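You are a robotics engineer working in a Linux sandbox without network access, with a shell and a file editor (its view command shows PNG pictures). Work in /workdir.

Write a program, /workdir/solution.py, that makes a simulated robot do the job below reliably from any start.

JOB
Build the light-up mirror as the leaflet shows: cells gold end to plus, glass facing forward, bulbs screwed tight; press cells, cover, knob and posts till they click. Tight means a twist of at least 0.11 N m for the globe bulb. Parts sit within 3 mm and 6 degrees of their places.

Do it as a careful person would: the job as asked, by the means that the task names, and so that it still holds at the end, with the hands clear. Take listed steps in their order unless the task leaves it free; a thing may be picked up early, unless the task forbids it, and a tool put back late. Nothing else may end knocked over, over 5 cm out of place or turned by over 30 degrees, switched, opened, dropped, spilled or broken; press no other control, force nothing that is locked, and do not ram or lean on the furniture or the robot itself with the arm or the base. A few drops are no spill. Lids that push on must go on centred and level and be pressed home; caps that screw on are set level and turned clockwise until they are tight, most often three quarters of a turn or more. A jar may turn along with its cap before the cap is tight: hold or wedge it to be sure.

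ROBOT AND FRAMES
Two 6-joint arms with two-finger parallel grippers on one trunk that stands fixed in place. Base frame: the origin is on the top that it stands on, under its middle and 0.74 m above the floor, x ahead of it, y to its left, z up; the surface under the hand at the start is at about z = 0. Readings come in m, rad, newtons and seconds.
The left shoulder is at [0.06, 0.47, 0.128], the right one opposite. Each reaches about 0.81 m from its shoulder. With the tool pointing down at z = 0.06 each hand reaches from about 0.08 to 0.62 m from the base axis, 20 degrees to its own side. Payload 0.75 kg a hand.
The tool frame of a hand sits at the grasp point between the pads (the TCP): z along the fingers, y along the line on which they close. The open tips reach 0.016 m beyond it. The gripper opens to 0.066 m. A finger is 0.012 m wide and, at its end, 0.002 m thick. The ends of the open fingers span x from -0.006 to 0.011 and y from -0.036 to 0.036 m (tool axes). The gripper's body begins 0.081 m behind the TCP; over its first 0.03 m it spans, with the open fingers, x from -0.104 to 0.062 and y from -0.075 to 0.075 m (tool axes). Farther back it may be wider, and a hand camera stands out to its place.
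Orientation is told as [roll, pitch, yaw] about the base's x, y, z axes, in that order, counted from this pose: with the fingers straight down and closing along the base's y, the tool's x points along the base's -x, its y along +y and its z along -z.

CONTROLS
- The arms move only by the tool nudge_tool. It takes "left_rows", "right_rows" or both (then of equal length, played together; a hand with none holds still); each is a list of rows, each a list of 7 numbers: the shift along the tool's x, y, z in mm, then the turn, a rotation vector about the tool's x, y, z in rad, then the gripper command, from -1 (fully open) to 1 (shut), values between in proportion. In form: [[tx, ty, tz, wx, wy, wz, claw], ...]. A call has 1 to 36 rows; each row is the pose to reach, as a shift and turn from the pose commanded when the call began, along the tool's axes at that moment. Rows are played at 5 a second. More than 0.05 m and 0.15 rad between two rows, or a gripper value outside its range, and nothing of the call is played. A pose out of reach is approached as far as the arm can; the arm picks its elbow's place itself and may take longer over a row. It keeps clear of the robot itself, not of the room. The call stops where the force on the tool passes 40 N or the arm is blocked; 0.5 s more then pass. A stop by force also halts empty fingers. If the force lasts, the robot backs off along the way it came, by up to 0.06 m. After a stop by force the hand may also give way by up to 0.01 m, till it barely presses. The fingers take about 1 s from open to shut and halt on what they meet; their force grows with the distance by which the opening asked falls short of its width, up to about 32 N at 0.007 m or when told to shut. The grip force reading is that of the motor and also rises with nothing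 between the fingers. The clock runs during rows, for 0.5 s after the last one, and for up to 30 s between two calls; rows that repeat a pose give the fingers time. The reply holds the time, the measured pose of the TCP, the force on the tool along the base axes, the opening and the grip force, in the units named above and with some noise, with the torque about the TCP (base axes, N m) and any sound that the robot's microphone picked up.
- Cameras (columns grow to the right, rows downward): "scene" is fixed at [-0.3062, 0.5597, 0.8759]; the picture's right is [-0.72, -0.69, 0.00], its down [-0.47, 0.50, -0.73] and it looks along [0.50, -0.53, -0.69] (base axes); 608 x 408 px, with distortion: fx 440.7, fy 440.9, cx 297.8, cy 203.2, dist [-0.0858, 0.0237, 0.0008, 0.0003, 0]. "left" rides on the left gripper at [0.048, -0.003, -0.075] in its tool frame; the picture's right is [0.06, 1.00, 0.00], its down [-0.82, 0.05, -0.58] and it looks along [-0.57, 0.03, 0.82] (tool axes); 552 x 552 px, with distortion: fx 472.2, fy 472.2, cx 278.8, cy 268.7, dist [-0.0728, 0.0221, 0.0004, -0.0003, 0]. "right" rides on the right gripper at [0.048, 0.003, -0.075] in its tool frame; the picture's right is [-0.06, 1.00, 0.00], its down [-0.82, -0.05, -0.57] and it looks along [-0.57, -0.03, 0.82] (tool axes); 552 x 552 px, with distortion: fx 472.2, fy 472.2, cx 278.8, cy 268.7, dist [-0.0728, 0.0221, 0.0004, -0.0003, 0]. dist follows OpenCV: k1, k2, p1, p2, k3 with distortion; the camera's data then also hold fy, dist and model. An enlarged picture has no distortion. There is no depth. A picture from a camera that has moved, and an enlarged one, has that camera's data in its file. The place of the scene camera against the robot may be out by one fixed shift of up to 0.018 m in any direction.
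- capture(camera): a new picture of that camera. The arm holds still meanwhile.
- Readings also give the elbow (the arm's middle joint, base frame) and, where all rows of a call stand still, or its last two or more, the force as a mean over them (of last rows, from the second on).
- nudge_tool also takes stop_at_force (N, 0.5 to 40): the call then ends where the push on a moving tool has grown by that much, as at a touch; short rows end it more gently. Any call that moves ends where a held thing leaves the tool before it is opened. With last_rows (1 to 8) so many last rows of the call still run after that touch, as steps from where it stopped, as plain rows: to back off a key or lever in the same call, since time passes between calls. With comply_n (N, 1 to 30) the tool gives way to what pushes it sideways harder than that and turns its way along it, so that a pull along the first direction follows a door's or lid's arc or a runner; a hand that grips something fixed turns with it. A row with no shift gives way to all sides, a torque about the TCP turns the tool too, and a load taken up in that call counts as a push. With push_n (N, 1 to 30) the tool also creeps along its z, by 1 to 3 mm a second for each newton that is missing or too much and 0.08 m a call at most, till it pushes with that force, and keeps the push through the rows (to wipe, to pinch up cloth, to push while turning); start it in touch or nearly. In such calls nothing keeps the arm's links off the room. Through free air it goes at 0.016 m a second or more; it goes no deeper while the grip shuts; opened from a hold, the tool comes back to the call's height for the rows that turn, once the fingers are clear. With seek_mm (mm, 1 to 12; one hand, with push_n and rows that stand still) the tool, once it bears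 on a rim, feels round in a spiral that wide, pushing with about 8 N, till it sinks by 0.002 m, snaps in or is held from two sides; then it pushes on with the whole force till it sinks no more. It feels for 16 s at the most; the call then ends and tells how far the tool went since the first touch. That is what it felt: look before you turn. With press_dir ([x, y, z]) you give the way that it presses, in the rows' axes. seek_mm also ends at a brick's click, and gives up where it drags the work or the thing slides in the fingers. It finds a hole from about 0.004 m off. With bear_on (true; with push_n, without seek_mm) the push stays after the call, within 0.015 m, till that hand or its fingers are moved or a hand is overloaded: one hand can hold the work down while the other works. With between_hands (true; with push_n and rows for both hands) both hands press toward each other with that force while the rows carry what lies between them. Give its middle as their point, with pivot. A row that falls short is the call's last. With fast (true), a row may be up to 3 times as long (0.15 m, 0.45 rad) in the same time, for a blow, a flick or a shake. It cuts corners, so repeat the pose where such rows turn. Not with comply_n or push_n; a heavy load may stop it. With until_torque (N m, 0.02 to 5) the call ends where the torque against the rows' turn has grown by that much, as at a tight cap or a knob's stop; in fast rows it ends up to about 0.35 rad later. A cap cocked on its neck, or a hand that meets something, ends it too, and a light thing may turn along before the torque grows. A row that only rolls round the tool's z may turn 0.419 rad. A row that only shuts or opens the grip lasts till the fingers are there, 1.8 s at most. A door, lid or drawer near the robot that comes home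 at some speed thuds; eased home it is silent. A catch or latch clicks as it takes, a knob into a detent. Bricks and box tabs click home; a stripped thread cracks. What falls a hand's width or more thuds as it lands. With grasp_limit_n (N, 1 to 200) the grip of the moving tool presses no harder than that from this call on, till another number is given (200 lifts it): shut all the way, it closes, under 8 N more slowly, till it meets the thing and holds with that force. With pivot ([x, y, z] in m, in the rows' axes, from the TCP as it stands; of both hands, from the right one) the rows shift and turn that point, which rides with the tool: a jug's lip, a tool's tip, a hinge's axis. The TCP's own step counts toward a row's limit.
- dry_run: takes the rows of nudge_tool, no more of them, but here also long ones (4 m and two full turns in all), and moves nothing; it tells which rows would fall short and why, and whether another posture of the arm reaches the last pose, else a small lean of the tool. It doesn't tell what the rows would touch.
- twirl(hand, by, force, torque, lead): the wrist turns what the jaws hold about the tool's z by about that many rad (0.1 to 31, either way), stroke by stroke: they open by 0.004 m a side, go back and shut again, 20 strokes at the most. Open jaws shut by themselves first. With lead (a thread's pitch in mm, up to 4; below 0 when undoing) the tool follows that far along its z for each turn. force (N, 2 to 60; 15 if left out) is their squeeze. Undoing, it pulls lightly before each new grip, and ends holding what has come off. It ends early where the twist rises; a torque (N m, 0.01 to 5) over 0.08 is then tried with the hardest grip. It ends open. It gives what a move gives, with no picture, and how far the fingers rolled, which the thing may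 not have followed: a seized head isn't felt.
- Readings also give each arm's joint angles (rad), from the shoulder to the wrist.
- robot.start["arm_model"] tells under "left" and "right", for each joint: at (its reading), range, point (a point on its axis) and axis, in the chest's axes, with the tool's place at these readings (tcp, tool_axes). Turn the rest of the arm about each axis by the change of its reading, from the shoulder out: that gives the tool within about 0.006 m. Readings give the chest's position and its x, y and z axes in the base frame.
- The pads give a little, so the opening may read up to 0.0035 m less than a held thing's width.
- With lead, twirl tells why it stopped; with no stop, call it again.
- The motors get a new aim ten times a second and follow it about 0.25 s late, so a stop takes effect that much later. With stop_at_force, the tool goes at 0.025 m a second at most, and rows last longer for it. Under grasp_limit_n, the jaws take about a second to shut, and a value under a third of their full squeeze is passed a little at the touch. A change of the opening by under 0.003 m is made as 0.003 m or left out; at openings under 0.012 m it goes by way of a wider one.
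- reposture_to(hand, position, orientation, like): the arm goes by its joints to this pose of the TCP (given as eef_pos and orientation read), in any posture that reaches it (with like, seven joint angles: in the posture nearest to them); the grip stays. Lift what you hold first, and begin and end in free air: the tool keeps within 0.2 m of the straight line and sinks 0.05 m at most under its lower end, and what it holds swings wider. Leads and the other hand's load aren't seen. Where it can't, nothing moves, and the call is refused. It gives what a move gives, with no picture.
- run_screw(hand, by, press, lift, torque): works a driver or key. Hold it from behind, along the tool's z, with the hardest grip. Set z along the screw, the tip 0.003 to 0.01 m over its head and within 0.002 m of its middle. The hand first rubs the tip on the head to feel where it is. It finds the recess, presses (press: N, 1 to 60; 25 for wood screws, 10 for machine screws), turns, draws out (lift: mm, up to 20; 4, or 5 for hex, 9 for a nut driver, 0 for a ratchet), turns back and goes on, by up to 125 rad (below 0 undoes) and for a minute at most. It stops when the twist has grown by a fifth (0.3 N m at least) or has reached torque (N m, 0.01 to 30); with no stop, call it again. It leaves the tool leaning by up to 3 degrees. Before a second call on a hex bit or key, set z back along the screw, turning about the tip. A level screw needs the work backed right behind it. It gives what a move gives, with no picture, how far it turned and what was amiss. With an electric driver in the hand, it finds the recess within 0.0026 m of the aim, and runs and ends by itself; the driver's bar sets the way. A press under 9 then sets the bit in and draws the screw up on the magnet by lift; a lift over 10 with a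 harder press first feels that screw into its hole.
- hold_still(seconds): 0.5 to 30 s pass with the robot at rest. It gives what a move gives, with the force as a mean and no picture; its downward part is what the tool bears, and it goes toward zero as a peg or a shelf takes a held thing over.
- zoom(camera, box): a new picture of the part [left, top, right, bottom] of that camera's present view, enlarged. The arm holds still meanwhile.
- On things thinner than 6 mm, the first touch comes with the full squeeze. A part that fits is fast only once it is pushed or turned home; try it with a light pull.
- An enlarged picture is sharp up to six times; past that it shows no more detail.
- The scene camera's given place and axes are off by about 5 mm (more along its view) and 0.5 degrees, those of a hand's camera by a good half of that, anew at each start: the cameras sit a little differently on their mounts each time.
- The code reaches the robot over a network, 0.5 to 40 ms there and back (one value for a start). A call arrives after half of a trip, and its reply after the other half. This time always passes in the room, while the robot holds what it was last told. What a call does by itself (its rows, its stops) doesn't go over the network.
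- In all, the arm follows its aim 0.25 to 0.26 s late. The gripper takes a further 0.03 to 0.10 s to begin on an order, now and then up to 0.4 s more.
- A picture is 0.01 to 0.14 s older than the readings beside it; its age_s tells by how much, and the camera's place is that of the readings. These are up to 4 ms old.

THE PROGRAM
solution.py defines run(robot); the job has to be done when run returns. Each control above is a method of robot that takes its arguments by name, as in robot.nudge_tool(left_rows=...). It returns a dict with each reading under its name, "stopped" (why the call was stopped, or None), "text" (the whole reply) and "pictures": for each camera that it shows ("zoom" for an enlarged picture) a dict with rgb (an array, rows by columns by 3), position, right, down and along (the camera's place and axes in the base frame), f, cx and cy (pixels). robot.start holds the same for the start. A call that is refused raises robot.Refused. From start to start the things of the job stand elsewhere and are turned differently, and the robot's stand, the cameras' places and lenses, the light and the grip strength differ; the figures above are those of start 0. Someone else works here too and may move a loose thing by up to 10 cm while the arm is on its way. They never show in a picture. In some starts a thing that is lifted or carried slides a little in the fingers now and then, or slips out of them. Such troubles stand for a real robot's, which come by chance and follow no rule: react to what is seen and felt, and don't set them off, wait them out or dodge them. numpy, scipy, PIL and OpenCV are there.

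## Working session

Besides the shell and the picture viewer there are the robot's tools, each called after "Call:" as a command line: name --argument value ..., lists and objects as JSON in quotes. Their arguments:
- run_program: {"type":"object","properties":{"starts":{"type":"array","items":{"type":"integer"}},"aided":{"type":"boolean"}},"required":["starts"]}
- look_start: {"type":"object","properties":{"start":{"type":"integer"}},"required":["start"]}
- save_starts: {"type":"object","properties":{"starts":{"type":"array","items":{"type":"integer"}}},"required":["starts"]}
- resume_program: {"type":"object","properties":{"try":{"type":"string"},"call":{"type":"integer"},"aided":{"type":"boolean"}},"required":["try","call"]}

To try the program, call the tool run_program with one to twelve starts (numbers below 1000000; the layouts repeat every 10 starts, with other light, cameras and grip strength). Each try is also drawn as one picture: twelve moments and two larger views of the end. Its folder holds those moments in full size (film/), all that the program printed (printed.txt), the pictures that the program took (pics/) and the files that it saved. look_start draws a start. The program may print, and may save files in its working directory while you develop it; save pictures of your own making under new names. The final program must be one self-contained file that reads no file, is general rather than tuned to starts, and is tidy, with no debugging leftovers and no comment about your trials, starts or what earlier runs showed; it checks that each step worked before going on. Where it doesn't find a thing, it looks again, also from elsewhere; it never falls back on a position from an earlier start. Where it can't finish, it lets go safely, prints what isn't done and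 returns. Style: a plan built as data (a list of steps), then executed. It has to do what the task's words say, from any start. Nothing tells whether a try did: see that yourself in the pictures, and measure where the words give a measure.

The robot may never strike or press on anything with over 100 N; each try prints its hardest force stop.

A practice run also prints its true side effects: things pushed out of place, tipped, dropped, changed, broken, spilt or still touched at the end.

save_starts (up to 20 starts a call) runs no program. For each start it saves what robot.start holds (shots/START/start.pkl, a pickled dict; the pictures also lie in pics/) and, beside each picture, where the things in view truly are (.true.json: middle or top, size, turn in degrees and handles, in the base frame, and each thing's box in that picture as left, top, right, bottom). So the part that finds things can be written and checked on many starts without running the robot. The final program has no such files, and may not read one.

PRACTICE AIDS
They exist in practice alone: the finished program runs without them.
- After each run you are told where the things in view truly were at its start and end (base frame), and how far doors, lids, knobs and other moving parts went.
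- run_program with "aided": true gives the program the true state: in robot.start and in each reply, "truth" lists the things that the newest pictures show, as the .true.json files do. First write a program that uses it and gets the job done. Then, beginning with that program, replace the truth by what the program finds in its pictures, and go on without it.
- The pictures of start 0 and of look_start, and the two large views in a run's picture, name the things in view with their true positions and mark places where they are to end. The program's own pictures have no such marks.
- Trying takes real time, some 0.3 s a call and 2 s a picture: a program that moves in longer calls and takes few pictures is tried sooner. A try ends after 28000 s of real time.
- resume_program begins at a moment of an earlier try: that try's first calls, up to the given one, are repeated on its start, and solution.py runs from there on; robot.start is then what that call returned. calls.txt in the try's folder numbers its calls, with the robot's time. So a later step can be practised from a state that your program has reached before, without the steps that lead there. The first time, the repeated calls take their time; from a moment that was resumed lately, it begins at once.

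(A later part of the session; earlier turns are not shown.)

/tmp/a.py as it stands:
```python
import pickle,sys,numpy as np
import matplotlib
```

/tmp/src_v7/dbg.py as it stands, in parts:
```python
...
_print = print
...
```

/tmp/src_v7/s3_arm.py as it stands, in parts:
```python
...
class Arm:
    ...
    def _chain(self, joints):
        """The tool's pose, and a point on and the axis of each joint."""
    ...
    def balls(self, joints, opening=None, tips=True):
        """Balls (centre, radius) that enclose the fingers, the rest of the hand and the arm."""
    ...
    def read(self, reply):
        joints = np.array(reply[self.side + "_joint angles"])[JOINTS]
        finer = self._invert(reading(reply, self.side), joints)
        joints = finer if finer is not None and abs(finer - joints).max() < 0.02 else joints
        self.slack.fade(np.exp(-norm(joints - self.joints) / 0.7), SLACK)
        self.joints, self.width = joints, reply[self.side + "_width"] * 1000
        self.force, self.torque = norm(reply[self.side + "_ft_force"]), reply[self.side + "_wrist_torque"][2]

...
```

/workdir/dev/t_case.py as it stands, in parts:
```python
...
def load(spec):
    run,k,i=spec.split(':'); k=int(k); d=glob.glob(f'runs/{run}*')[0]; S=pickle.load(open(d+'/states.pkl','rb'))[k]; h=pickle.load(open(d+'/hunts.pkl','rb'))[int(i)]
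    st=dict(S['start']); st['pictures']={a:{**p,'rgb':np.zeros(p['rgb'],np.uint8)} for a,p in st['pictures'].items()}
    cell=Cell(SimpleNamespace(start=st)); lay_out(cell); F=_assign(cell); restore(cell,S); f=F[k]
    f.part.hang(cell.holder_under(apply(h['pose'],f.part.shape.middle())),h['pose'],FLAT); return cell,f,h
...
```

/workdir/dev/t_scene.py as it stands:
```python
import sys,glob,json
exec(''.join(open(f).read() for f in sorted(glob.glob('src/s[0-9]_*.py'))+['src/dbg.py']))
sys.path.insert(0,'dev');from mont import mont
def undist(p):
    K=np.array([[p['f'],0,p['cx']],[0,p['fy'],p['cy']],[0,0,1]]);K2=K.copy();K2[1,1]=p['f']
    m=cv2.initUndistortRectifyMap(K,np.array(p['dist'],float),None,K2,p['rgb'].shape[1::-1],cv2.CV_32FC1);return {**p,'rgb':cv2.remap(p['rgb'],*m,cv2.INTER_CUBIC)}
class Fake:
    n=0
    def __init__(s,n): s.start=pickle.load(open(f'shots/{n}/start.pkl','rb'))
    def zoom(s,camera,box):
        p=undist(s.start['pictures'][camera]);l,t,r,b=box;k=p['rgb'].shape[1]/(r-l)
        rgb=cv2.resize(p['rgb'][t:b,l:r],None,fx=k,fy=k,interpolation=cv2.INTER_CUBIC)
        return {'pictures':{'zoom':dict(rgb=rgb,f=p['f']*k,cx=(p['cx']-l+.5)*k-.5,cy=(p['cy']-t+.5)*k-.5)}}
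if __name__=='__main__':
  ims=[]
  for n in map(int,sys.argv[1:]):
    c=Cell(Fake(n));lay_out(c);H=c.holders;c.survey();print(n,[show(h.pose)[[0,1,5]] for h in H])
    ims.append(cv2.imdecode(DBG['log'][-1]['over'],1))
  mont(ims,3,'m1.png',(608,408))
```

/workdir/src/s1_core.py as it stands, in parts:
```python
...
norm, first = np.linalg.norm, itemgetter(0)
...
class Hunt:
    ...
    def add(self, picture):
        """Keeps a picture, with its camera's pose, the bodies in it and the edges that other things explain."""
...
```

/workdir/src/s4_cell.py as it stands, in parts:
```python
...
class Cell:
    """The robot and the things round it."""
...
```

```bash
cd /workdir; export OMP_NUM_THREADS=1 OPENBLAS_NUM_THREADS=1; cat > /tmp/t1.py <<'EOF'
exec(open('dev/t_scene.py').read().split("if __name__")[0])
import re
OUT=[];OK=[]
for d in sorted(glob.glob('runs/030*')+glob.glob('runs/029*')+glob.glob('runs/027*')):
    SS=pickle.load(open(d+'/states.pkl','rb')); S=SS[0]
    st=dict(S['start']); st['pictures']={a:{**p,'rgb':np.zeros(p['rgb'],np.uint8)} for a,p in st['pictures'].items()}
    cell=Cell(SimpleNamespace(start=st))
    ns=[int(l.split()[1]) for l in open(d+'/dbg.txt') if "robot's body" in l]
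    for c in pickle.load(open(d+'/calls.pkl','rb')):
        arm=cell.arms[c['side']=='right']; q=c['q']; m,p,ax=arm._chain(q); r=norm((m[:3,3]-p[0])[:2])
        if r>260: continue
        b=arm.balls(q,44)[:-9]; h=norm(b[:,:2]-p[0,:2],axis=1)-b[:,3]; i=h.argmin()
        row=(h[i].round(),i,(b[i,:3]-p[0]*(1,1,0)).round(),d[5:],c['n'],c['side'],q,(m[:3,3]-p[0]*(1,1,0)).round(),m[:3,2].round(2))
        (OUT if c['n'] in ns else OK).append(row)
for r in OUT: _print('STOP',*r)
seen=set()
for r in sorted(OK,key=lambda r:r[0]):
    if (r[3],r[4]//40) not in seen and len(seen)<14: _print('ok',*r); seen.add((r[3],r[4]//40))
EOF
python /tmp/t1.py
```

```text
STOP 79.0 37 [109.   7. 246.] 029_start30 426 right [-0.35 -0.46  2.48  0.2   1.41 -2.61] [139.  -9. 105.] [-0.2   0.29 -0.94]
STOP 87.0 29 [-55.  89. 211.] 029_start30 453 right [ 2.33 -0.5   2.47  0.14  1.47 -2.34] [-106.   72.  113.] [ 0.1  -0.31 -0.94]
STOP 83.0 37 [110. -26. 246.] 029_start30 540 right [-0.65 -0.45  2.48  0.2   1.41 -2.59] [132. -52. 104.] [-0.11  0.33 -0.94]
STOP 87.0 35 [-14. 103. 149.] 030_start44 523 right [ 1.35 -0.51  2.67  0.1   1.   -1.04] [ 17. 153.  54.] [-0.09  0.   -1.  ]
STOP 102.0 36 [-102.   58.  166.] 030_start45 779 left [-2.65 -0.58  2.57  0.02  1.11  0.  ] [-146.   83.   90.] [-0.03  0.03 -1.  ]
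STOP 88.0 36 [-96. -37. 207.] 030_start45 1014 left [ 2.65 -0.48  2.46  0.3   1.59 -0.54] [-127.    0.  129.] [ 0.21  0.45 -0.87]
STOP 93.0 36 [-103.  -32.  208.] 030_start45 1254 left [ 2.73 -0.46  2.44  0.27  1.57 -0.49] [-130.    2.  128.] [ 0.25  0.4  -0.88]
STOP 94.0 36 [-97.  50. 175.] 030_start45 1498 left [-2.68 -0.63  2.57  0.03  1.16 -0.04] [-141.   76.   99.] [-0.03  0.04 -1.  ]
STOP 116.0 24 [-79. 108.  98.] 030_start45 1654 right [ 2.34  0.22  2.49 -0.62  1.46  2.83] [  4. 161.  48.] [ 0.89 -0.09 -0.44]
STOP 111.0 35 [-70. 107. 115.] 030_start45 1674 right [ 2.29  0.06  2.52 -0.59  1.38 -0.42] [  3. 161.  51.] [ 0.8  -0.08 -0.59]
STOP 116.0 24 [-80. 107.  98.] 030_start45 1695 right [ 2.35  0.22  2.49 -0.62  1.46  2.83] [  4. 160.  47.] [ 0.89 -0.09 -0.44]
STOP 111.0 35 [-70. 107. 114.] 030_start45 1722 right [ 2.3   0.07  2.52 -0.59  1.38 -0.42] [  3. 161.  50.] [ 0.8  -0.08 -0.59]
STOP 67.0 36 [ 19.  80. 173.] 030_start48 365 right [ 1.43 -0.7   2.62  0.04  1.27 -0.26] [ 10. 125.  93.] [-0.04 -0.04 -1.  ]
ok -31.0 39 [  0.  -5. 359.] 030_start45 1641 right [ 1.61 -1.28  2.3   0.    1.99  0.12] [ -1.  12. 230.] [-0.01  0.13 -0.99]
ok -22.0 38 [ -8.  -2. 347.] 029_start30 446 right [-2.66 -0.91  2.28  0.01  1.85  2.93] [-67. -38. 219.] [ 0.08  0.03 -1.  ]
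ok -18.0 40 [ 11.  18. 403.] 029_start30 406 right [ 0.96 -1.18  2.32  0.06  1.85 -0.14] [ 18.  47. 226.] [ 0.04  0.16 -0.99]
ok -14.0 38 [-14.  -7. 346.] 029_start30 320 right [-2.64 -0.88  2.28  0.02  1.83  2.95] [-73. -44. 217.] [ 0.08  0.02 -1.  ]
ok -11.0 40 [ 29.   1. 397.] 029_start30 522 right [-0.08 -1.16  2.34  0.16  1.85  2.21] [ 50.  27. 221.] [ 0.12  0.15 -0.98]
ok -11.0 36 [ -2.   3. 291.] 030_start44 496 right [ 1.14 -1.12  2.34  0.14  1.84 -0.24] [ -2.  61. 220.] [-0.08  0.14 -0.99]
ok -11.0 35 [ -4.  -4. 359.] 030_start45 398 left [ 1.02 -0.93  2.15  0.39  2.09  1.1 ] [-36. -67. 273.] [-0.38 -0.   -0.92]
ok -9.0 37 [ 10. -19. 348.] 029_start30 504 right [-1.66 -0.88  2.27  0.07  1.83 -2.87] [  5. -87. 220.] [ 0.07  0.08 -0.99]
ok -9.0 30 [ -0.   8. 360.] 030_start42 662 right [ 1.06 -0.9   2.15  0.31  2.09  1.17] [-24.  66. 268.] [-0.33 -0.05 -0.94]
ok -9.0 35 [ -2.  -8. 360.] 030_start42 706 left [ 1.08 -0.91  2.15  0.38  2.08  1.1 ] [-37. -69. 273.] [-0.38  0.02 -0.93]
ok -9.0 30 [ -4.  -7. 360.] 030_start45 825 left [ 1.86 -0.91  2.14 -0.34  2.1  -1.02] [ 43. -57. 272.] [ 0.33  0.11 -0.94]
ok -9.0 35 [ -7.  -4. 358.] 030_start45 1067 left [ 1.06 -0.93  2.16  0.4   2.08  1.13] [-40. -68. 272.] [-0.39 -0.01 -0.92]
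ok -9.0 35 [ -7.  -3. 358.] 030_start45 1309 left [ 1.05 -0.94  2.16  0.4   2.09  1.13] [-40. -66. 272.] [-0.39 -0.   -0.92]
ok -8.0 35 [  5.   8. 361.] 030_start45 426 right [ 1.77 -0.9   2.15 -0.36  2.09 -1.15] [ 51.  55. 271.] [ 0.34 -0.15 -0.93]
```

```bash
cd /workdir && ls && cat build.sh && wc -l src/*.py
```

```text
build.sh
dev
m1.png
m2.png
pics
runs
shots
solution.py
src
src_v1
start0
#!/bin/sh
# build.sh            -> final solution.py ; build.sh a.py b.py -> with dev files appended
cd /workdir
if [ $# -eq 0 ]; then cat src/s[0-9]_*.py | grep -v '^ *note(' > solution.py; else cat src/s[0-9]_*.py "$@" > solution.py; fi
   132 src/dbg.py
    43 src/drop.py
     2 src/only.py
   746 src/s1_core.py
   148 src/s2_kit.py
   326 src/s3_arm.py
   311 src/s4_cell.py
   631 src/s5_job.py
  2339 total
```

```bash
cd /workdir && cat src/s1_core.py
```

```text
"""Builds the light-up mirror with two arms.

One Kalman filter holds the errors of arms and cameras and the place of every part. It is corrected
by fitting the parts' outlines to pictures. The job is a list of steps (PLAN); for each, one hand
fetches and fits the part while the other hand's camera watches. Lengths are in mm, angles in rad.
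"""
from collections import defaultdict
from contextlib import suppress
from dataclasses import dataclass
from functools import cached_property, partial
from itertools import chain, islice, product
from operator import itemgetter
from types import SimpleNamespace

import cv2
import numpy as np
from scipy.spatial import ConvexHull
from scipy.spatial.distance import cdist

DEG = np.pi / 180
X, Y, Z = np.eye(3)
AROUND = np.r_[np.eye(3), -np.eye(3)] * 20      # points by which to compare two poses
AFAR = np.array([-300.0, 200, 500])             # any eye from which to take points of an outline
norm, first = np.linalg.norm, itemgetter(0)


class Trouble(Exception):
    """A step did not go as it should."""


class Lost(Trouble):
    """A thing is nowhere to be seen."""


class NoWay(Trouble):
    """An arm cannot get to where it should."""


# ---------------------------------------------------------------- rigid motions

def pose(place=(0, 0, 0), turn=(0, 0, 0)):
    """The 4 x 4 pose with this place and rotation vector."""
    m = np.eye(4)
    m[:3, :3] = cv2.Rodrigues(np.array(turn, float))[0]
    m[:3, 3] = place
    return m


def turned(axis, angle):
    return pose(turn=axis * angle)


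def raised(m, height):
    return pose(Z * height) @ m


def frame(x, y, z, place):
    """The pose with about these axes."""
    u, _, v = np.linalg.svd(np.c_[x, y, z])
    m = pose(place)
    m[:3, :3] = u @ v
    return m


def inverse(m):
    out = np.eye(4)
    out[:3, :3] = m[:3, :3].T
    out[:3, 3] = -m[:3, :3].T @ m[:3, 3]
    return out


def apply(m, points):
    return np.asarray(points, float) @ m[:3, :3].T + m[:3, 3]


def rotation_vector(m):
    return cv2.Rodrigues(np.ascontiguousarray(m[:3, :3]))[0].ravel()


def unit(v):
    return v / norm(v)


def adjoint(m):
    """Takes a small (shift, turn) in the axes of m to the same motion about the world's origin."""
    x, y, z = m[:3, 3]
    out = np.zeros((6, 6))
    out[:3, :3] = out[3:, 3:] = m[:3, :3]
    out[:3, 3:] = np.array([[0, -z, y], [z, 0, -x], [-y, x, 0]]) @ m[:3, :3]
    return out


def grid(reach, step):
    """Shifts along x and y, up to reach (one number or two)."""
    return np.stack(np.meshgrid(*[np.arange(-r, r + step / 2, step) for r in np.ones(2) * reach], [0]), -1).reshape(-1, 3)


def spread(shift, turn):
    """Six standard deviations from a shift in mm and a turn in degrees (one or three of each)."""
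    return np.r_[np.ones(3) * shift, np.ones(3) * turn * DEG]


# ---------------------------------------------------------------- shapes

class Solid:
    """A convex body that hides what lies behind it, except through the openings in its top."""

    def __init__(self, corners, openings=()):
        self.corners = np.array(corners, float)
        self.faces = np.unique(ConvexHull(self.corners).equations.round(6), axis=0)
        self.openings = np.array(openings, float).reshape(-1, 4)

    def gap(self, points):
        return (points @ self.faces[:, :3].T + self.faces[:, 3]).max(-1)

    def hides(self, eye, points):
        at_eye = self.faces[:, :3] @ eye + self.faces[:, 3] + 0.35
        rate = (points - eye) @ self.faces[:, :3].T
        crossing = -at_eye / np.where(abs(rate) < 1e-9, 1e-9, rate)
        enter = np.where(rate < -1e-9, crossing, 0).max(1).clip(0)
        leave = np.where(rate < -1e-9, 1, crossing).min(1).clip(None, 1)
        hidden = enter < leave
        entry = eye + enter[:, None] * (points - eye)
        for opening in self.openings:
            within = [(abs(p[:, :2] - opening[:2]) < opening[2:] + 0.2).all(1) for p in (entry, points)]
            hidden &= ~(within[0] & within[1])
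        return hidden


def unhidden(eye, points, bodies):
    """Which points no body hides from eye. A body is a pose with a list of solids."""
    free = np.ones(len(points), bool)
    for place, solids in bodies:
        to_body = inverse(place)
        own_eye, ends = apply(to_body, eye), apply(to_body, points)
        for solid in solids:
            free[free] = ~solid.hides(own_eye, ends[free])
    return free


def corners(low, high):
    return [(x, y, z) for x in (low[0], high[0]) for y in (low[1], high[1]) for z in (low[2], high[2])]


def circle(centre, radius, axis, count):
    """Points on a circle, and its direction at each."""
    u = unit(np.cross(axis, X if abs(axis[0]) < 0.7 else Y))
    v = np.cross(axis, u)
    a = np.linspace(0, 2 * np.pi, count, endpoint=False)[:, None]
    return centre + radius * (np.cos(a) * u + np.sin(a) * v), np.cos(a) * v - np.sin(a) * u


class Shape:
    """What a thing shows to a camera: edges, round outlines, coloured spots and solids."""

    def __init__(self, step=1.5, rests=((0, 0, 0),), axis=None):
        self.step = step        # the distance between the points of its outline
        self.rests = rests      # the ways in which it may lie, as turns in degrees
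        self.axis = axis        # the axis about which it is round, if any
        self.edges, self.rods, self.balls, self.solids, self.spots = [], [], [], [], {}

    def _along(self, a, b):
        count = max(2, int(norm(b - a) / self.step + 0.37))
        return a + (np.arange(count)[:, None] + 0.5) / count * (b - a)

    def line(self, a, b):
        a, b = np.array(a, float), np.array(b, float)
        points = self._along(a, b)
        self.edges.append((points, np.tile(unit(b - a), (len(points), 1))))

    def rectangle(self, centre, half_x, half_y, trim=1.0):
        x, y, z = centre
        for k in (1, -1):
            self.line((x + k * half_x, y - half_y + trim, z), (x + k * half_x, y + half_y - trim, z))
            self.line((x - half_x + trim, y + k * half_y, z), (x + half_x - trim, y + k * half_y, z))

    def ring(self, centre, radius, axis=Z):
        self.edges.append(circle(centre, radius, axis, max(16, int(6 * radius / self.step))))

    def rod(self, a, b, radius):
        """The outline of a cylinder, or of a rounded edge."""
        a, b = np.array(a, float), np.array(b, float)
        self.rods.append((self._along(a, b), unit(b - a), radius))

    def ball(self, centre, radius):
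        self.balls.append((np.array(centre, float), radius))
        bands = [circle(centre + Z * radius * np.sin(a), radius * np.cos(a), Z, 12)[0]
                 for a in np.linspace(-1.3, 1.3, 7)]
        self.solids.append(Solid(np.vstack(bands)))

    def cylinder(self, a, b, radius):
        """The outline and the solid of a cylinder, without its rims."""
        axis = unit(np.subtract(b, a))
        self.rod(a, b, radius)
        self.solids.append(Solid(np.vstack([circle(end, radius, axis, 24)[0] for end in (a, b)])))

    def block(self, low, high, trim=1.0):
        """The twelve edges and the solid of a box."""
        low, high = np.array(low, float), np.array(high, float)
        self.solids.append(Solid(corners(low, high)))
        for start in np.array(corners(low, high)):
            for k, axis in enumerate((X, Y, Z)):
                if start[k] == low[k] and high[k] - low[k] > 2 * trim + 1:
                    self.line(start + axis * trim, start + axis * (high[k] - low[k] - trim))

    def paint(self, colour, xs, ys, zs):
        points = np.stack(np.meshgrid(xs, ys, zs), -1).reshape(-1, 3)
        self.spots[colour] = np.vstack([self.spots.get(colour, np.zeros((0, 3))), points])

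    def outline(self, eye):
        """Points on all edges and on the outlines as seen from eye, with their directions."""
        parts = list(self.edges)
        for points, axis, radius in self.rods:
            to_eye = eye - points[0] - axis * ((eye - points[0]) @ axis)
            sine = min(1.0, radius / norm(to_eye))
            across = np.cross(axis, unit(to_eye)) * np.sqrt(1 - sine ** 2)
            for k in (1, -1):
                parts.append((points + radius * (sine * unit(to_eye) + k * across), np.tile(axis, (len(points), 1))))
        for centre, radius in self.balls:
            to_eye, sine = unit(eye - centre), radius / norm(eye - centre)
            parts.append(circle(centre + to_eye * radius * sine, radius * np.sqrt(1 - sine ** 2), to_eye, 72))
        return np.vstack([p for p, _ in parts]), np.vstack([d for _, d in parts])

    def corners(self):
        return np.vstack([solid.corners for solid in self.solids])

    def middle(self):
        return (self.corners().min(0) + self.corners().max(0)) / 2

    def resting(self, rest, angle, spot):
        """The pose in which the shape stands on spot in that way, turned by angle."""
        place = turned(Z, angle) @ pose(turn=np.array(rest) * DEG)
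        return pose(spot - np.r_[apply(place, self.middle())[:2], apply(place, self.corners())[:, 2].min()]) @ place

    def levelled(self, place):
        """The pose that looks like place and, if the shape is round, has its next axis as high as can be."""
        if self.axis is None:
            return place
        side = np.roll(self.axis, 1)
        return place @ turned(self.axis, np.arctan2(place[2, :3] @ np.cross(self.axis, side), place[2, :3] @ side))


# ---------------------------------------------------------------- pictures

# Each colour as (red against green, yellow against blue), in logarithms, and how far it may stray.
COLOURS = {"pink": (0.27, 0.13, 0.08, 0.11), "wood": (0.14, 0.26, 0.06, 0.10), "gold": (0.19, 0.50, 0.11, 0.24),
           "blue": (-0.20, -0.40, 0.24, 0.30), "white": (0.04, 0.09, 0.06, 0.10)}
CHANCE = 0.3        # how well a place in a picture matches by chance


class Picture:
    """An undistorted picture, as brightness and two colour contrasts."""

    def __init__(self, camera, shot):
        self.camera, self.rgb = camera, shot["rgb"]
        self.focal, self.centre = shot["f"], np.array([shot["cx"], shot["cy"]])
        self.size = np.array(self.rgb.shape[1::-1])
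        red, green, blue = cv2.split(np.log(cv2.GaussianBlur(self.rgb.astype(np.float32), (0, 0), 0.7) + 25))
        self.layers = np.dstack([(red + green + blue) / 3, red - green, (red + green) / 2 - blue])
        grain = np.median(norm(self.layers[:, 2:] - self.layers[:, :-2], axis=2)) / 2
        self.faint = max(0.008, 2.2 * float(grain))

    def project(self, points):
        return points[..., :2] / points[..., 2:].clip(1) * self.focal + self.centre

    def shows(self, pixels):
        return ((pixels > 4) & (pixels < self.size - 5)).all(-1)

    def sample(self, pixels):
        pixels = pixels.astype(np.float32)
        return cv2.remap(self.layers, pixels[..., 0], pixels[..., 1], cv2.INTER_LINEAR, None, cv2.BORDER_REPLICATE)

    def edges(self, pixels, normals, reach):
        """The offsets and strengths of the four strongest edges along each normal."""
        steps = np.arange(-reach - 2, reach + 3, dtype=float)
        lines = pixels[:, None] + steps[:, None] * normals[:, None]
        along = normals[:, None, ::-1] * (-1, 1)
        profile = sum(self.sample(lines + k * along) for k in (-1.5, 0, 1.5)) / 3
        slope = norm(profile[:, 2:] - profile[:, :-2], axis=2) / 2
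        a, b, c = slope[:, :-2], slope[:, 1:-1], slope[:, 2:]
        peaks = np.where((b > a) & (b >= c) & (b > self.faint), b, 0)
        best = np.arange(len(pixels))[:, None], np.argsort(-peaks, 1)[:, :4]
        between = (a - c)[best] / np.minimum(2 * (a - 2 * b + c)[best], -1e-9) * (peaks[best] > 0)
        return steps[2:-2][best[1]] + between, peaks[best].clip(0, 0.07)

    def maps(self, slack, colours, blots=()):
        """For eight directions: how well an edge across it lies within slack pixels, leaving out those at the blots.
        Then the maps of the colours. All have a border that says nothing."""
        kept = np.ones(self.rgb.shape[:2], np.float32)
        for pixel in blots:
            cv2.circle(kept, (int(pixel[0]), int(pixel[1])), 3, 0, -1)
        smooth = cv2.GaussianBlur(self.layers, (0, 0), 0.8)
        right, down = cv2.Sobel(smooth, -1, 1, 0) / 8, cv2.Sobel(smooth, -1, 0, 1) / 8
        disc = cv2.getStructuringElement(cv2.MORPH_ELLIPSE, (2 * int(slack / 2 + 0.5) + 1,) * 2)
        maps = []
        for angle in np.arange(8) * np.pi / 8:
            c, s = np.float32([np.cos(angle), np.sin(angle)])
            across = norm(right * c + down * s, axis=2) - norm(down * c - right * s, axis=2)
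            maps.append(cv2.GaussianBlur(cv2.dilate((across / 0.025).clip(0, 1) * kept, disc), (0, 0), 0.5 + slack / 3))
        return np.pad(np.float32(maps + [self.colour_map(c) for c in colours]), ((0, 0), (1, 1), (1, 1)), constant_values=CHANCE)

    def scores(self, maps, probes, shifts):
        """For each shift of the probes (world point, map, weight): their weighted sum in the maps."""
        to_camera = inverse(self.camera.pose)
        points = np.float32(apply(to_camera, probes[:, :3])) + np.float32(shifts @ to_camera[:3, :3].T)[:, None]
        pixels = np.clip(self.project(points) + 1.5, 0, self.size + 1).astype(int)
        return maps[probes[:, 3].astype(int), pixels[..., 1], pixels[..., 0]] @ probes[:, 4]

    def colour_map(self, colour):
        *middle, stray_red, stray_yellow = COLOURS[colour]
        contrast = cv2.GaussianBlur(self.layers, (0, 0), 1.5)
        miss = norm((contrast[..., 1:] - middle) / (stray_red, stray_yellow), axis=2)
        return (1.8 - miss).clip(0, 1) * (contrast[..., 0] > np.log(55))


# ---------------------------------------------------------------- what is believed about the world

SLIDE = spread((1, 1, 0.15), (0.15, 0.15, 1))      # a small slide along the x-y plane


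class Belief:
    """Mean and covariance of the errors of all links, six numbers for each."""

    def __init__(self):
        self.mean, self.cov = np.zeros(0), np.zeros((0, 0))


class Link:
    """An uncertain pose in a chain of frames."""

    def __init__(self, belief, anchor, deviation):
        self.belief, self.at = belief, slice(len(belief.mean), len(belief.mean) + 6)
        belief.mean, belief.cov = np.pad(belief.mean, (0, 6)), np.pad(belief.cov, (0, 6))
        self.reset(anchor, deviation)

    @property
    def error(self):
        return self.belief.mean[self.at]

    def reset(self, anchor, deviation):
        self.anchor = anchor
        self.fade(0, deviation)

    def fade(self, keep, deviation):
        """Keeps only that share of what is known about this link."""
        self.belief.mean[self.at] *= keep
        self.belief.cov[self.at] *= keep
        self.belief.cov[:, self.at] *= keep
        self.loosen(deviation * np.sqrt(1 - keep ** 2))

    def loosen(self, deviation, axes=np.eye(4)):
        self.belief.cov[self.at, self.at] += adjoint(axes) * deviation ** 2 @ adjoint(axes).T

    def after(self, parent):
        """Pose and Jacobian (world motion per error) of the frame that this link hangs on parent."""
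< truncated lines 356-497 >
...] = self.visible(picture, thing, place)[0]
                if masks[thing].sum() < 8:
                    continue
                points, pixels, normals, lengths = self.trace(picture, thing, place, masks[thing])
                gradient = self._gradient(picture, points, normals)
                if thing not in bands:
                    relative = jacobian - picture.camera.locate()[1]
                    doubt = (gradient @ (relative @ self.belief.cov @ relative.T) * gradient).sum(1)
                    bands[thing] = np.clip(1.3 * np.sqrt(doubt.mean()), 1.5, widest)
                band = bands[thing] ** max(0, 1 - turn / 7)
                offsets, strengths = picture.edges(pixels, normals, int(2.5 * band) + 1)
                shares = strengths * np.exp(-0.5 * (offsets / band) ** 2)
                trust = shares.sum(1) / (shares.sum(1) + 0.01)
                misses = (shares * offsets).sum(1) / (shares.sum(1) + 1e-12)
                terms.append((thing, points, gradient, misses, trust * (lengths / 4).clip(0, 1) / (4 * band ** 2)))
            cov = self._solve(picture, prior, terms)
        return cov

    def judge(self, picture, thing):
        place = thing.pose
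        outline, spots = self.visible(picture, thing, place)
        if outline.sum() < 8:
            return Sight()
        _, pixels, normals, lengths = self.trace(picture, thing, place, outline)
        offsets, strengths = picture.edges(pixels, normals, 2)
        slack = max(1.3, 0.4 * np.percentile(lengths, 80) / thing.shape.step)
        hits = ((abs(offsets) < slack) & (strengths > 0)).any(1)
        to_camera, matches = inverse(picture.camera.pose) @ place, []
        for colour, mask in spots.items():
            if mask.any():
                column, row = picture.project(apply(to_camera, thing.shape.spots[colour][mask])).astype(int).T
                matches += list(picture.colour_map(colour)[row, column])
        return Sight(lengths.sum(), lengths @ hits / lengths.sum(), np.mean(matches) if len(matches) > 3 else 1.0)

    def fit(self, picture, things=None, start=None, widest=14):
        """Corrects the belief by the things that the picture bears out, and tells how well it shows each."""
        things = [t for t in things or self.things if t.known]
        prior, sights = self.belief.mean.copy(), {}
        things = [t for t in things if self.visible(picture, t, t.pose)[0].sum() >= 8]
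        while things:
            self.belief.mean = (prior if start is None else start).copy()
            cov = self._align(picture, things, prior, widest)
            sights.update({t: self.judge(picture, t) for t in things})
            if all(sights[t].good for t in things):
                self.belief.cov = cov
                break
            things = [t for t in things if sights[t].good]
            self.belief.mean = prior.copy()
        return defaultdict(Sight, sights)

    def look(self, camera, focus=None, span=None):
        return self.fit(self.snap(camera, focus, span))

    def search(self, picture, things, plane, reach, angles, step):
        """The likeliest motions of a group of things along the x-y plane of the frame plane."""
        slack = step * picture.focal / max(apply(inverse(picture.camera.pose), plane[:3, 3])[2], 60)
        colours = sorted({colour for thing in things for colour in thing.shape.spots})
        maps = picture.maps(slack, colours)
        shifts = grid(reach, step)
        found = []
        for angle in angles:
            motion = plane @ turned(Z, angle) @ inverse(plane)
            probes = self.probes(picture, [(thing, motion @ thing.pose) for thing in things], colours)
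            scores = picture.scores(maps, probes, shifts @ plane[:3, :3].T) / max(probes[:, 4].sum(), 1)
            for _ in range(2 if len(angles) > 1 else 4):
                best = scores.argmax()
                found.append((scores[best], plane @ pose(shifts[best], Z * angle) @ inverse(plane)))
                scores[norm(shifts - shifts[best], axis=1) < 4 * step] = 0
        return [motion for _, motion in sorted(found, key=first, reverse=True)]

    def probes(self, picture, placed, colours, others=()):
        """A thinned set of the points that things would show at these places, behind other bodies:
        rows of world point, number of its map and weight. The weights sum to the pixels of outline in view."""
        eye = picture.camera.pose[:3, 3]
        bodies = [(place, thing.shape.solids) for thing, place in placed] + list(others)
        edges, spots = [], [np.zeros((0, 5))]
        for thing, place in placed:
            sets = [thing.shape.outline(apply(inverse(place), eye))[0], *thing.shape.spots.values()]
            masks = np.split(unhidden(eye, apply(place, np.vstack(sets)), bodies), np.cumsum([len(s) for s in sets])[:-1])
            points, _, normals, lengths = self.trace(picture, thing, place, masks[0])
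            edges.append(np.c_[points, np.round(np.arctan2(*normals.T[::-1]) * 8 / np.pi) % 8, lengths])
            for colour, own, mask in zip(thing.shape.spots, sets[1:], masks[1:]):
                spots.append(np.c_[apply(place, own), np.tile((8 + colours.index(colour), 1), (len(own), 1))][mask])
        edges, spots = np.vstack(edges), np.vstack(spots)
        probes = []
        for group, count, share in ((edges, 170, 0.65), (spots, 50, 0.35)):
            group = group[::len(group) // count + 1]
            probes.append(np.c_[group[:, :4], group[:, 4] * share * edges[:, 4].sum() / max(group[:, 4].sum(), 1)])
        return np.vstack(probes)

    def _mean_for(self, picture, things, motion):
        """The likeliest errors with which the things would appear as if they had made that motion."""
        prior = self.belief.mean.copy()
        to_camera = inverse(picture.camera.pose) @ motion
        marks = {t: t.shape.corners()[::len(t.shape.corners()) // 16 + 1] for t in things}
        aims = {t: picture.project(apply(to_camera @ t.pose, marks[t])) for t in things}
        for _ in range(4):
            terms = []
            for thing in things:
                points = apply(thing.pose, marks[thing])
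                misses = aims[thing] - picture.project(apply(inverse(picture.camera.pose), points))
                points, normals = points.repeat(2, 0), np.tile(np.eye(2), (len(points), 1))
                weights = picture.shows(aims[thing]).repeat(2) / 4.0
                terms.append((thing, points, self._gradient(picture, points, normals), misses.ravel(), weights))
            self._solve(picture, prior, terms)
        mean, self.belief.mean = self.belief.mean, prior
        return mean

    def remember(self, thing):
        """A function that brings back what is believed now, with the present place of thing."""
        mean, cov, anchor, parent = self.belief.mean.copy(), self.belief.cov.copy(), thing.link.anchor, thing.parent

        def bring_back():
            self.belief.mean, self.belief.cov, thing.link.anchor, thing.parent = mean.copy(), cov.copy(), anchor, parent
        return bring_back

    def acquire(self, picture, things, plane, reach, angles, step, deviation=None, bar=0.0):
        """Searches for a group of things and tells the quality of the match, or 0 if none is above bar.
        With a deviation (in the axes of plane), the first of them is taken to have moved;
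        without, the miss is put down to the errors of arm and camera."""
        chief, place, was_known = things[0], things[0].pose, [t.known for t in things]
        for thing in things:
            thing.known = True
        undo, results = self.remember(chief), []
        tried = [apply(place, chief.shape.corners())] if bar else []
        for motion in self.search(picture, things, plane, reach, angles, step):
            marks = apply(motion @ place, chief.shape.corners())
            if len(tried) == 4 or any(abs(marks - other).max() < 1.5 * step for other in tried):
                continue
            tried.append(marks)
            if deviation is None:
                sights = self.fit(picture, things, self._mean_for(picture, things, motion), widest=7)
            else:
                chief.hang(chief.parent, motion @ place, deviation, motion @ plane)
                sights = self.fit(picture, things, widest=7)
            if sights[chief].good:
                quality = np.average([sights[t].quality for t in things], weights=[sights[t].length for t in things])
                results += [(quality, self.remember(chief))] if quality > bar else []
            undo()
        if not results:
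            for thing, known in zip(things, was_known):
                thing.known = known
        quality, adopt = max(results, key=first, default=(0, undo))
        adopt()
        return quality

    def follow(self, picture, thing, plane):
        """Fits the picture. If it shows thing poorly, tries whether that has slid along the y of plane,
        and then whether it has moved in that plane in any way."""
        sights = self.fit(picture)
        for enough, reach, angles, doubt in ((0.85, (0, 24), np.zeros(1), 1), (0.68, 20, np.arange(-24, 25, 3) * DEG, 2.5)):
            old, undo = sights[thing], self.remember(thing)
            if old.length < 40 or old.edges > enough:
                break
            self.acquire(picture, [thing], plane, reach, angles, 2, doubt * SLIDE, max(0.5, old.quality + 0.08))
            new = self.judge(picture, thing)
            if new.quality > 0.5 and new.length * (new.edges - 0.3) > 1.2 * old.length * (old.edges - 0.3):
                sights[thing] = new
            else:
                undo()
        return sights


class Hunt:
    """The search, in several pictures at once, for a part that may lie in any way."""

    def __init__(self, cell, part):
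        self.cell, self.vision, self.part, self.chance = cell, cell.vision, part, cell.chance
        self.colours, self.views, self.maps = list(part.shape.spots), [], []
        self.points = part.shape.outline(AFAR)[0][::3]

    @property
    def nests(self):
        return [host.pose @ place for host, place in self.cell.nests[self.part.name]]

    def add(self, picture):
        """Keeps a picture, with its camera's pose, the bodies in it and the edges that other things explain."""
        things = [t for t in self.cell.things if t.known and t is not self.part]
        bodies = [(t.pose, t.shape.solids) for t in things]
        bodies += [body for arm in self.cell.arms for body in arm.bodies(picture.camera)]
        blots = [self.vision.trace(picture, t, t.pose, self.vision.visible(picture, t, t.pose)[0])[1] for t in things]
        picture.camera = SimpleNamespace(pose=picture.camera.pose)
        self.views = self.views[-3:] + [(picture, bodies, np.vstack(blots))]

    def _prepare(self, spot, slack):
        """Makes the maps that allow for a miss of slack mm at spot."""
        self.maps = [picture.maps(slack * picture.focal / norm(spot - picture.camera.pose[:3, 3]), self.colours, blots)
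                     for picture, _, blots in self.views]

    def _scores(self, place, shifts, behind=True):
        """For each shift of the part from place: how many mm of its outline the pictures bear out beyond chance."""
        total = 0
        for (picture, bodies, _), maps in zip(self.views, self.maps):
            probes = self.vision.probes(picture, [(self.part, place)], self.colours, bodies if behind else ())
            scale = norm(place[:3, 3] - picture.camera.pose[:3, 3]) / picture.focal
            total += (picture.scores(maps, probes, shifts) - 1.3 * CHANCE * probes[:, 4].sum()) * scale
        return total

    def match(self, place):
        """The share of the part that the pictures bear out at that pose."""
        probes = [self.vision.probes(picture, [(self.part, place)], self.colours, bodies) for picture, bodies, _ in self.views]
        scores = [view[0].scores(maps, own, np.zeros((1, 3)))[0] for view, maps, own in zip(self.views, self.maps, probes)]
        return sum(scores) / (sum(own[:, 4].sum() for own in probes) + 100)

    def scan(self, spot, reach, step):
        """The likeliest poses in which the part rests on the table or on a holder, within reach of spot."""
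        shape, shifts, found = self.part.shape, grid(reach, step), []
        shifts[:, 2] = self.cell.heights(spot + shifts)
        radius = norm(shape.corners() - shape.middle(), axis=1).max()
        self._prepare(spot * (1, 1, 0), step)
        for rest, angle in product(shape.rests, np.linspace(0, 2 * np.pi, max(16, int(radius * 0.9)), endpoint=False)):
            place = shape.resting(rest, angle, spot * (1, 1, 0))
            scores = self._scores(place, shifts, False)
            for _ in range(3):
                best = scores.argmax()
                found.append((scores[best], pose(shifts[best]) @ place))
                scores[norm(shifts - shifts[best], axis=1) < 4 * step] = -np.inf
        return self._best(found, 24, 12)

    def _best(self, found, count, apart):
        """The best of some scored poses that differ from each other by more than apart.
        Those that lie as deep inside something, other than in a place made for the part, are left out."""
        shape, kept = self.part.shape, []
        distances, to_nests = self.cell.clearance([self.part]), [inverse(nest) for nest in self.nests]
        for _, place in sorted(found, key=first, reverse=True):
            place = shape.levelled(place)
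            points = apply(place, self.points)
            sunk = points[np.minimum(distances(points), points[:, 2]) < -2 - 1.5 * apart]
            if (np.min([solid.gap(apply(m, sunk)) for m in to_nests for solid in shape.solids], 0) < 12).all():
                kept += [place] * all(abs(apply(place - other, shape.middle() + AROUND)).max() > apart for other in kept)
            if len(kept) == count:
                break
        return kept

    def refine(self, places):
        """Improves poses by ever smaller changes, picked by chance, and gives the best few."""
        middle = pose(self.part.shape.middle())
        for shift, turn, count in ((7, 20, 12), (4, 12, 8), (2.5, 7, 6), (1.5, 4, 4), (0.8, 2, 3)):
            self._prepare((places[0] @ middle)[:3, 3], 0.4 + shift / 2)
            found = []
            for place in places:
                trials = []
                for size in (0, *[turn * DEG] * (160 // len(places))):
                    trial = place @ middle @ pose(turn=self.chance.normal(0, size, 3) / 1.5) @ inverse(middle)
                    shifts = self.chance.normal(0, shift, (250, 3)) * np.linspace(0, 1.3, 250)[:, None]
                    scores = self._scores(trial, shifts)
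                    trials.append((scores.max(), pose(shifts[scores.argmax()]) @ trial))
                found += sorted(trials, key=first, reverse=True)[:2]
            places = self._best(found, count, 1.5 * shift) or places
        return places
```

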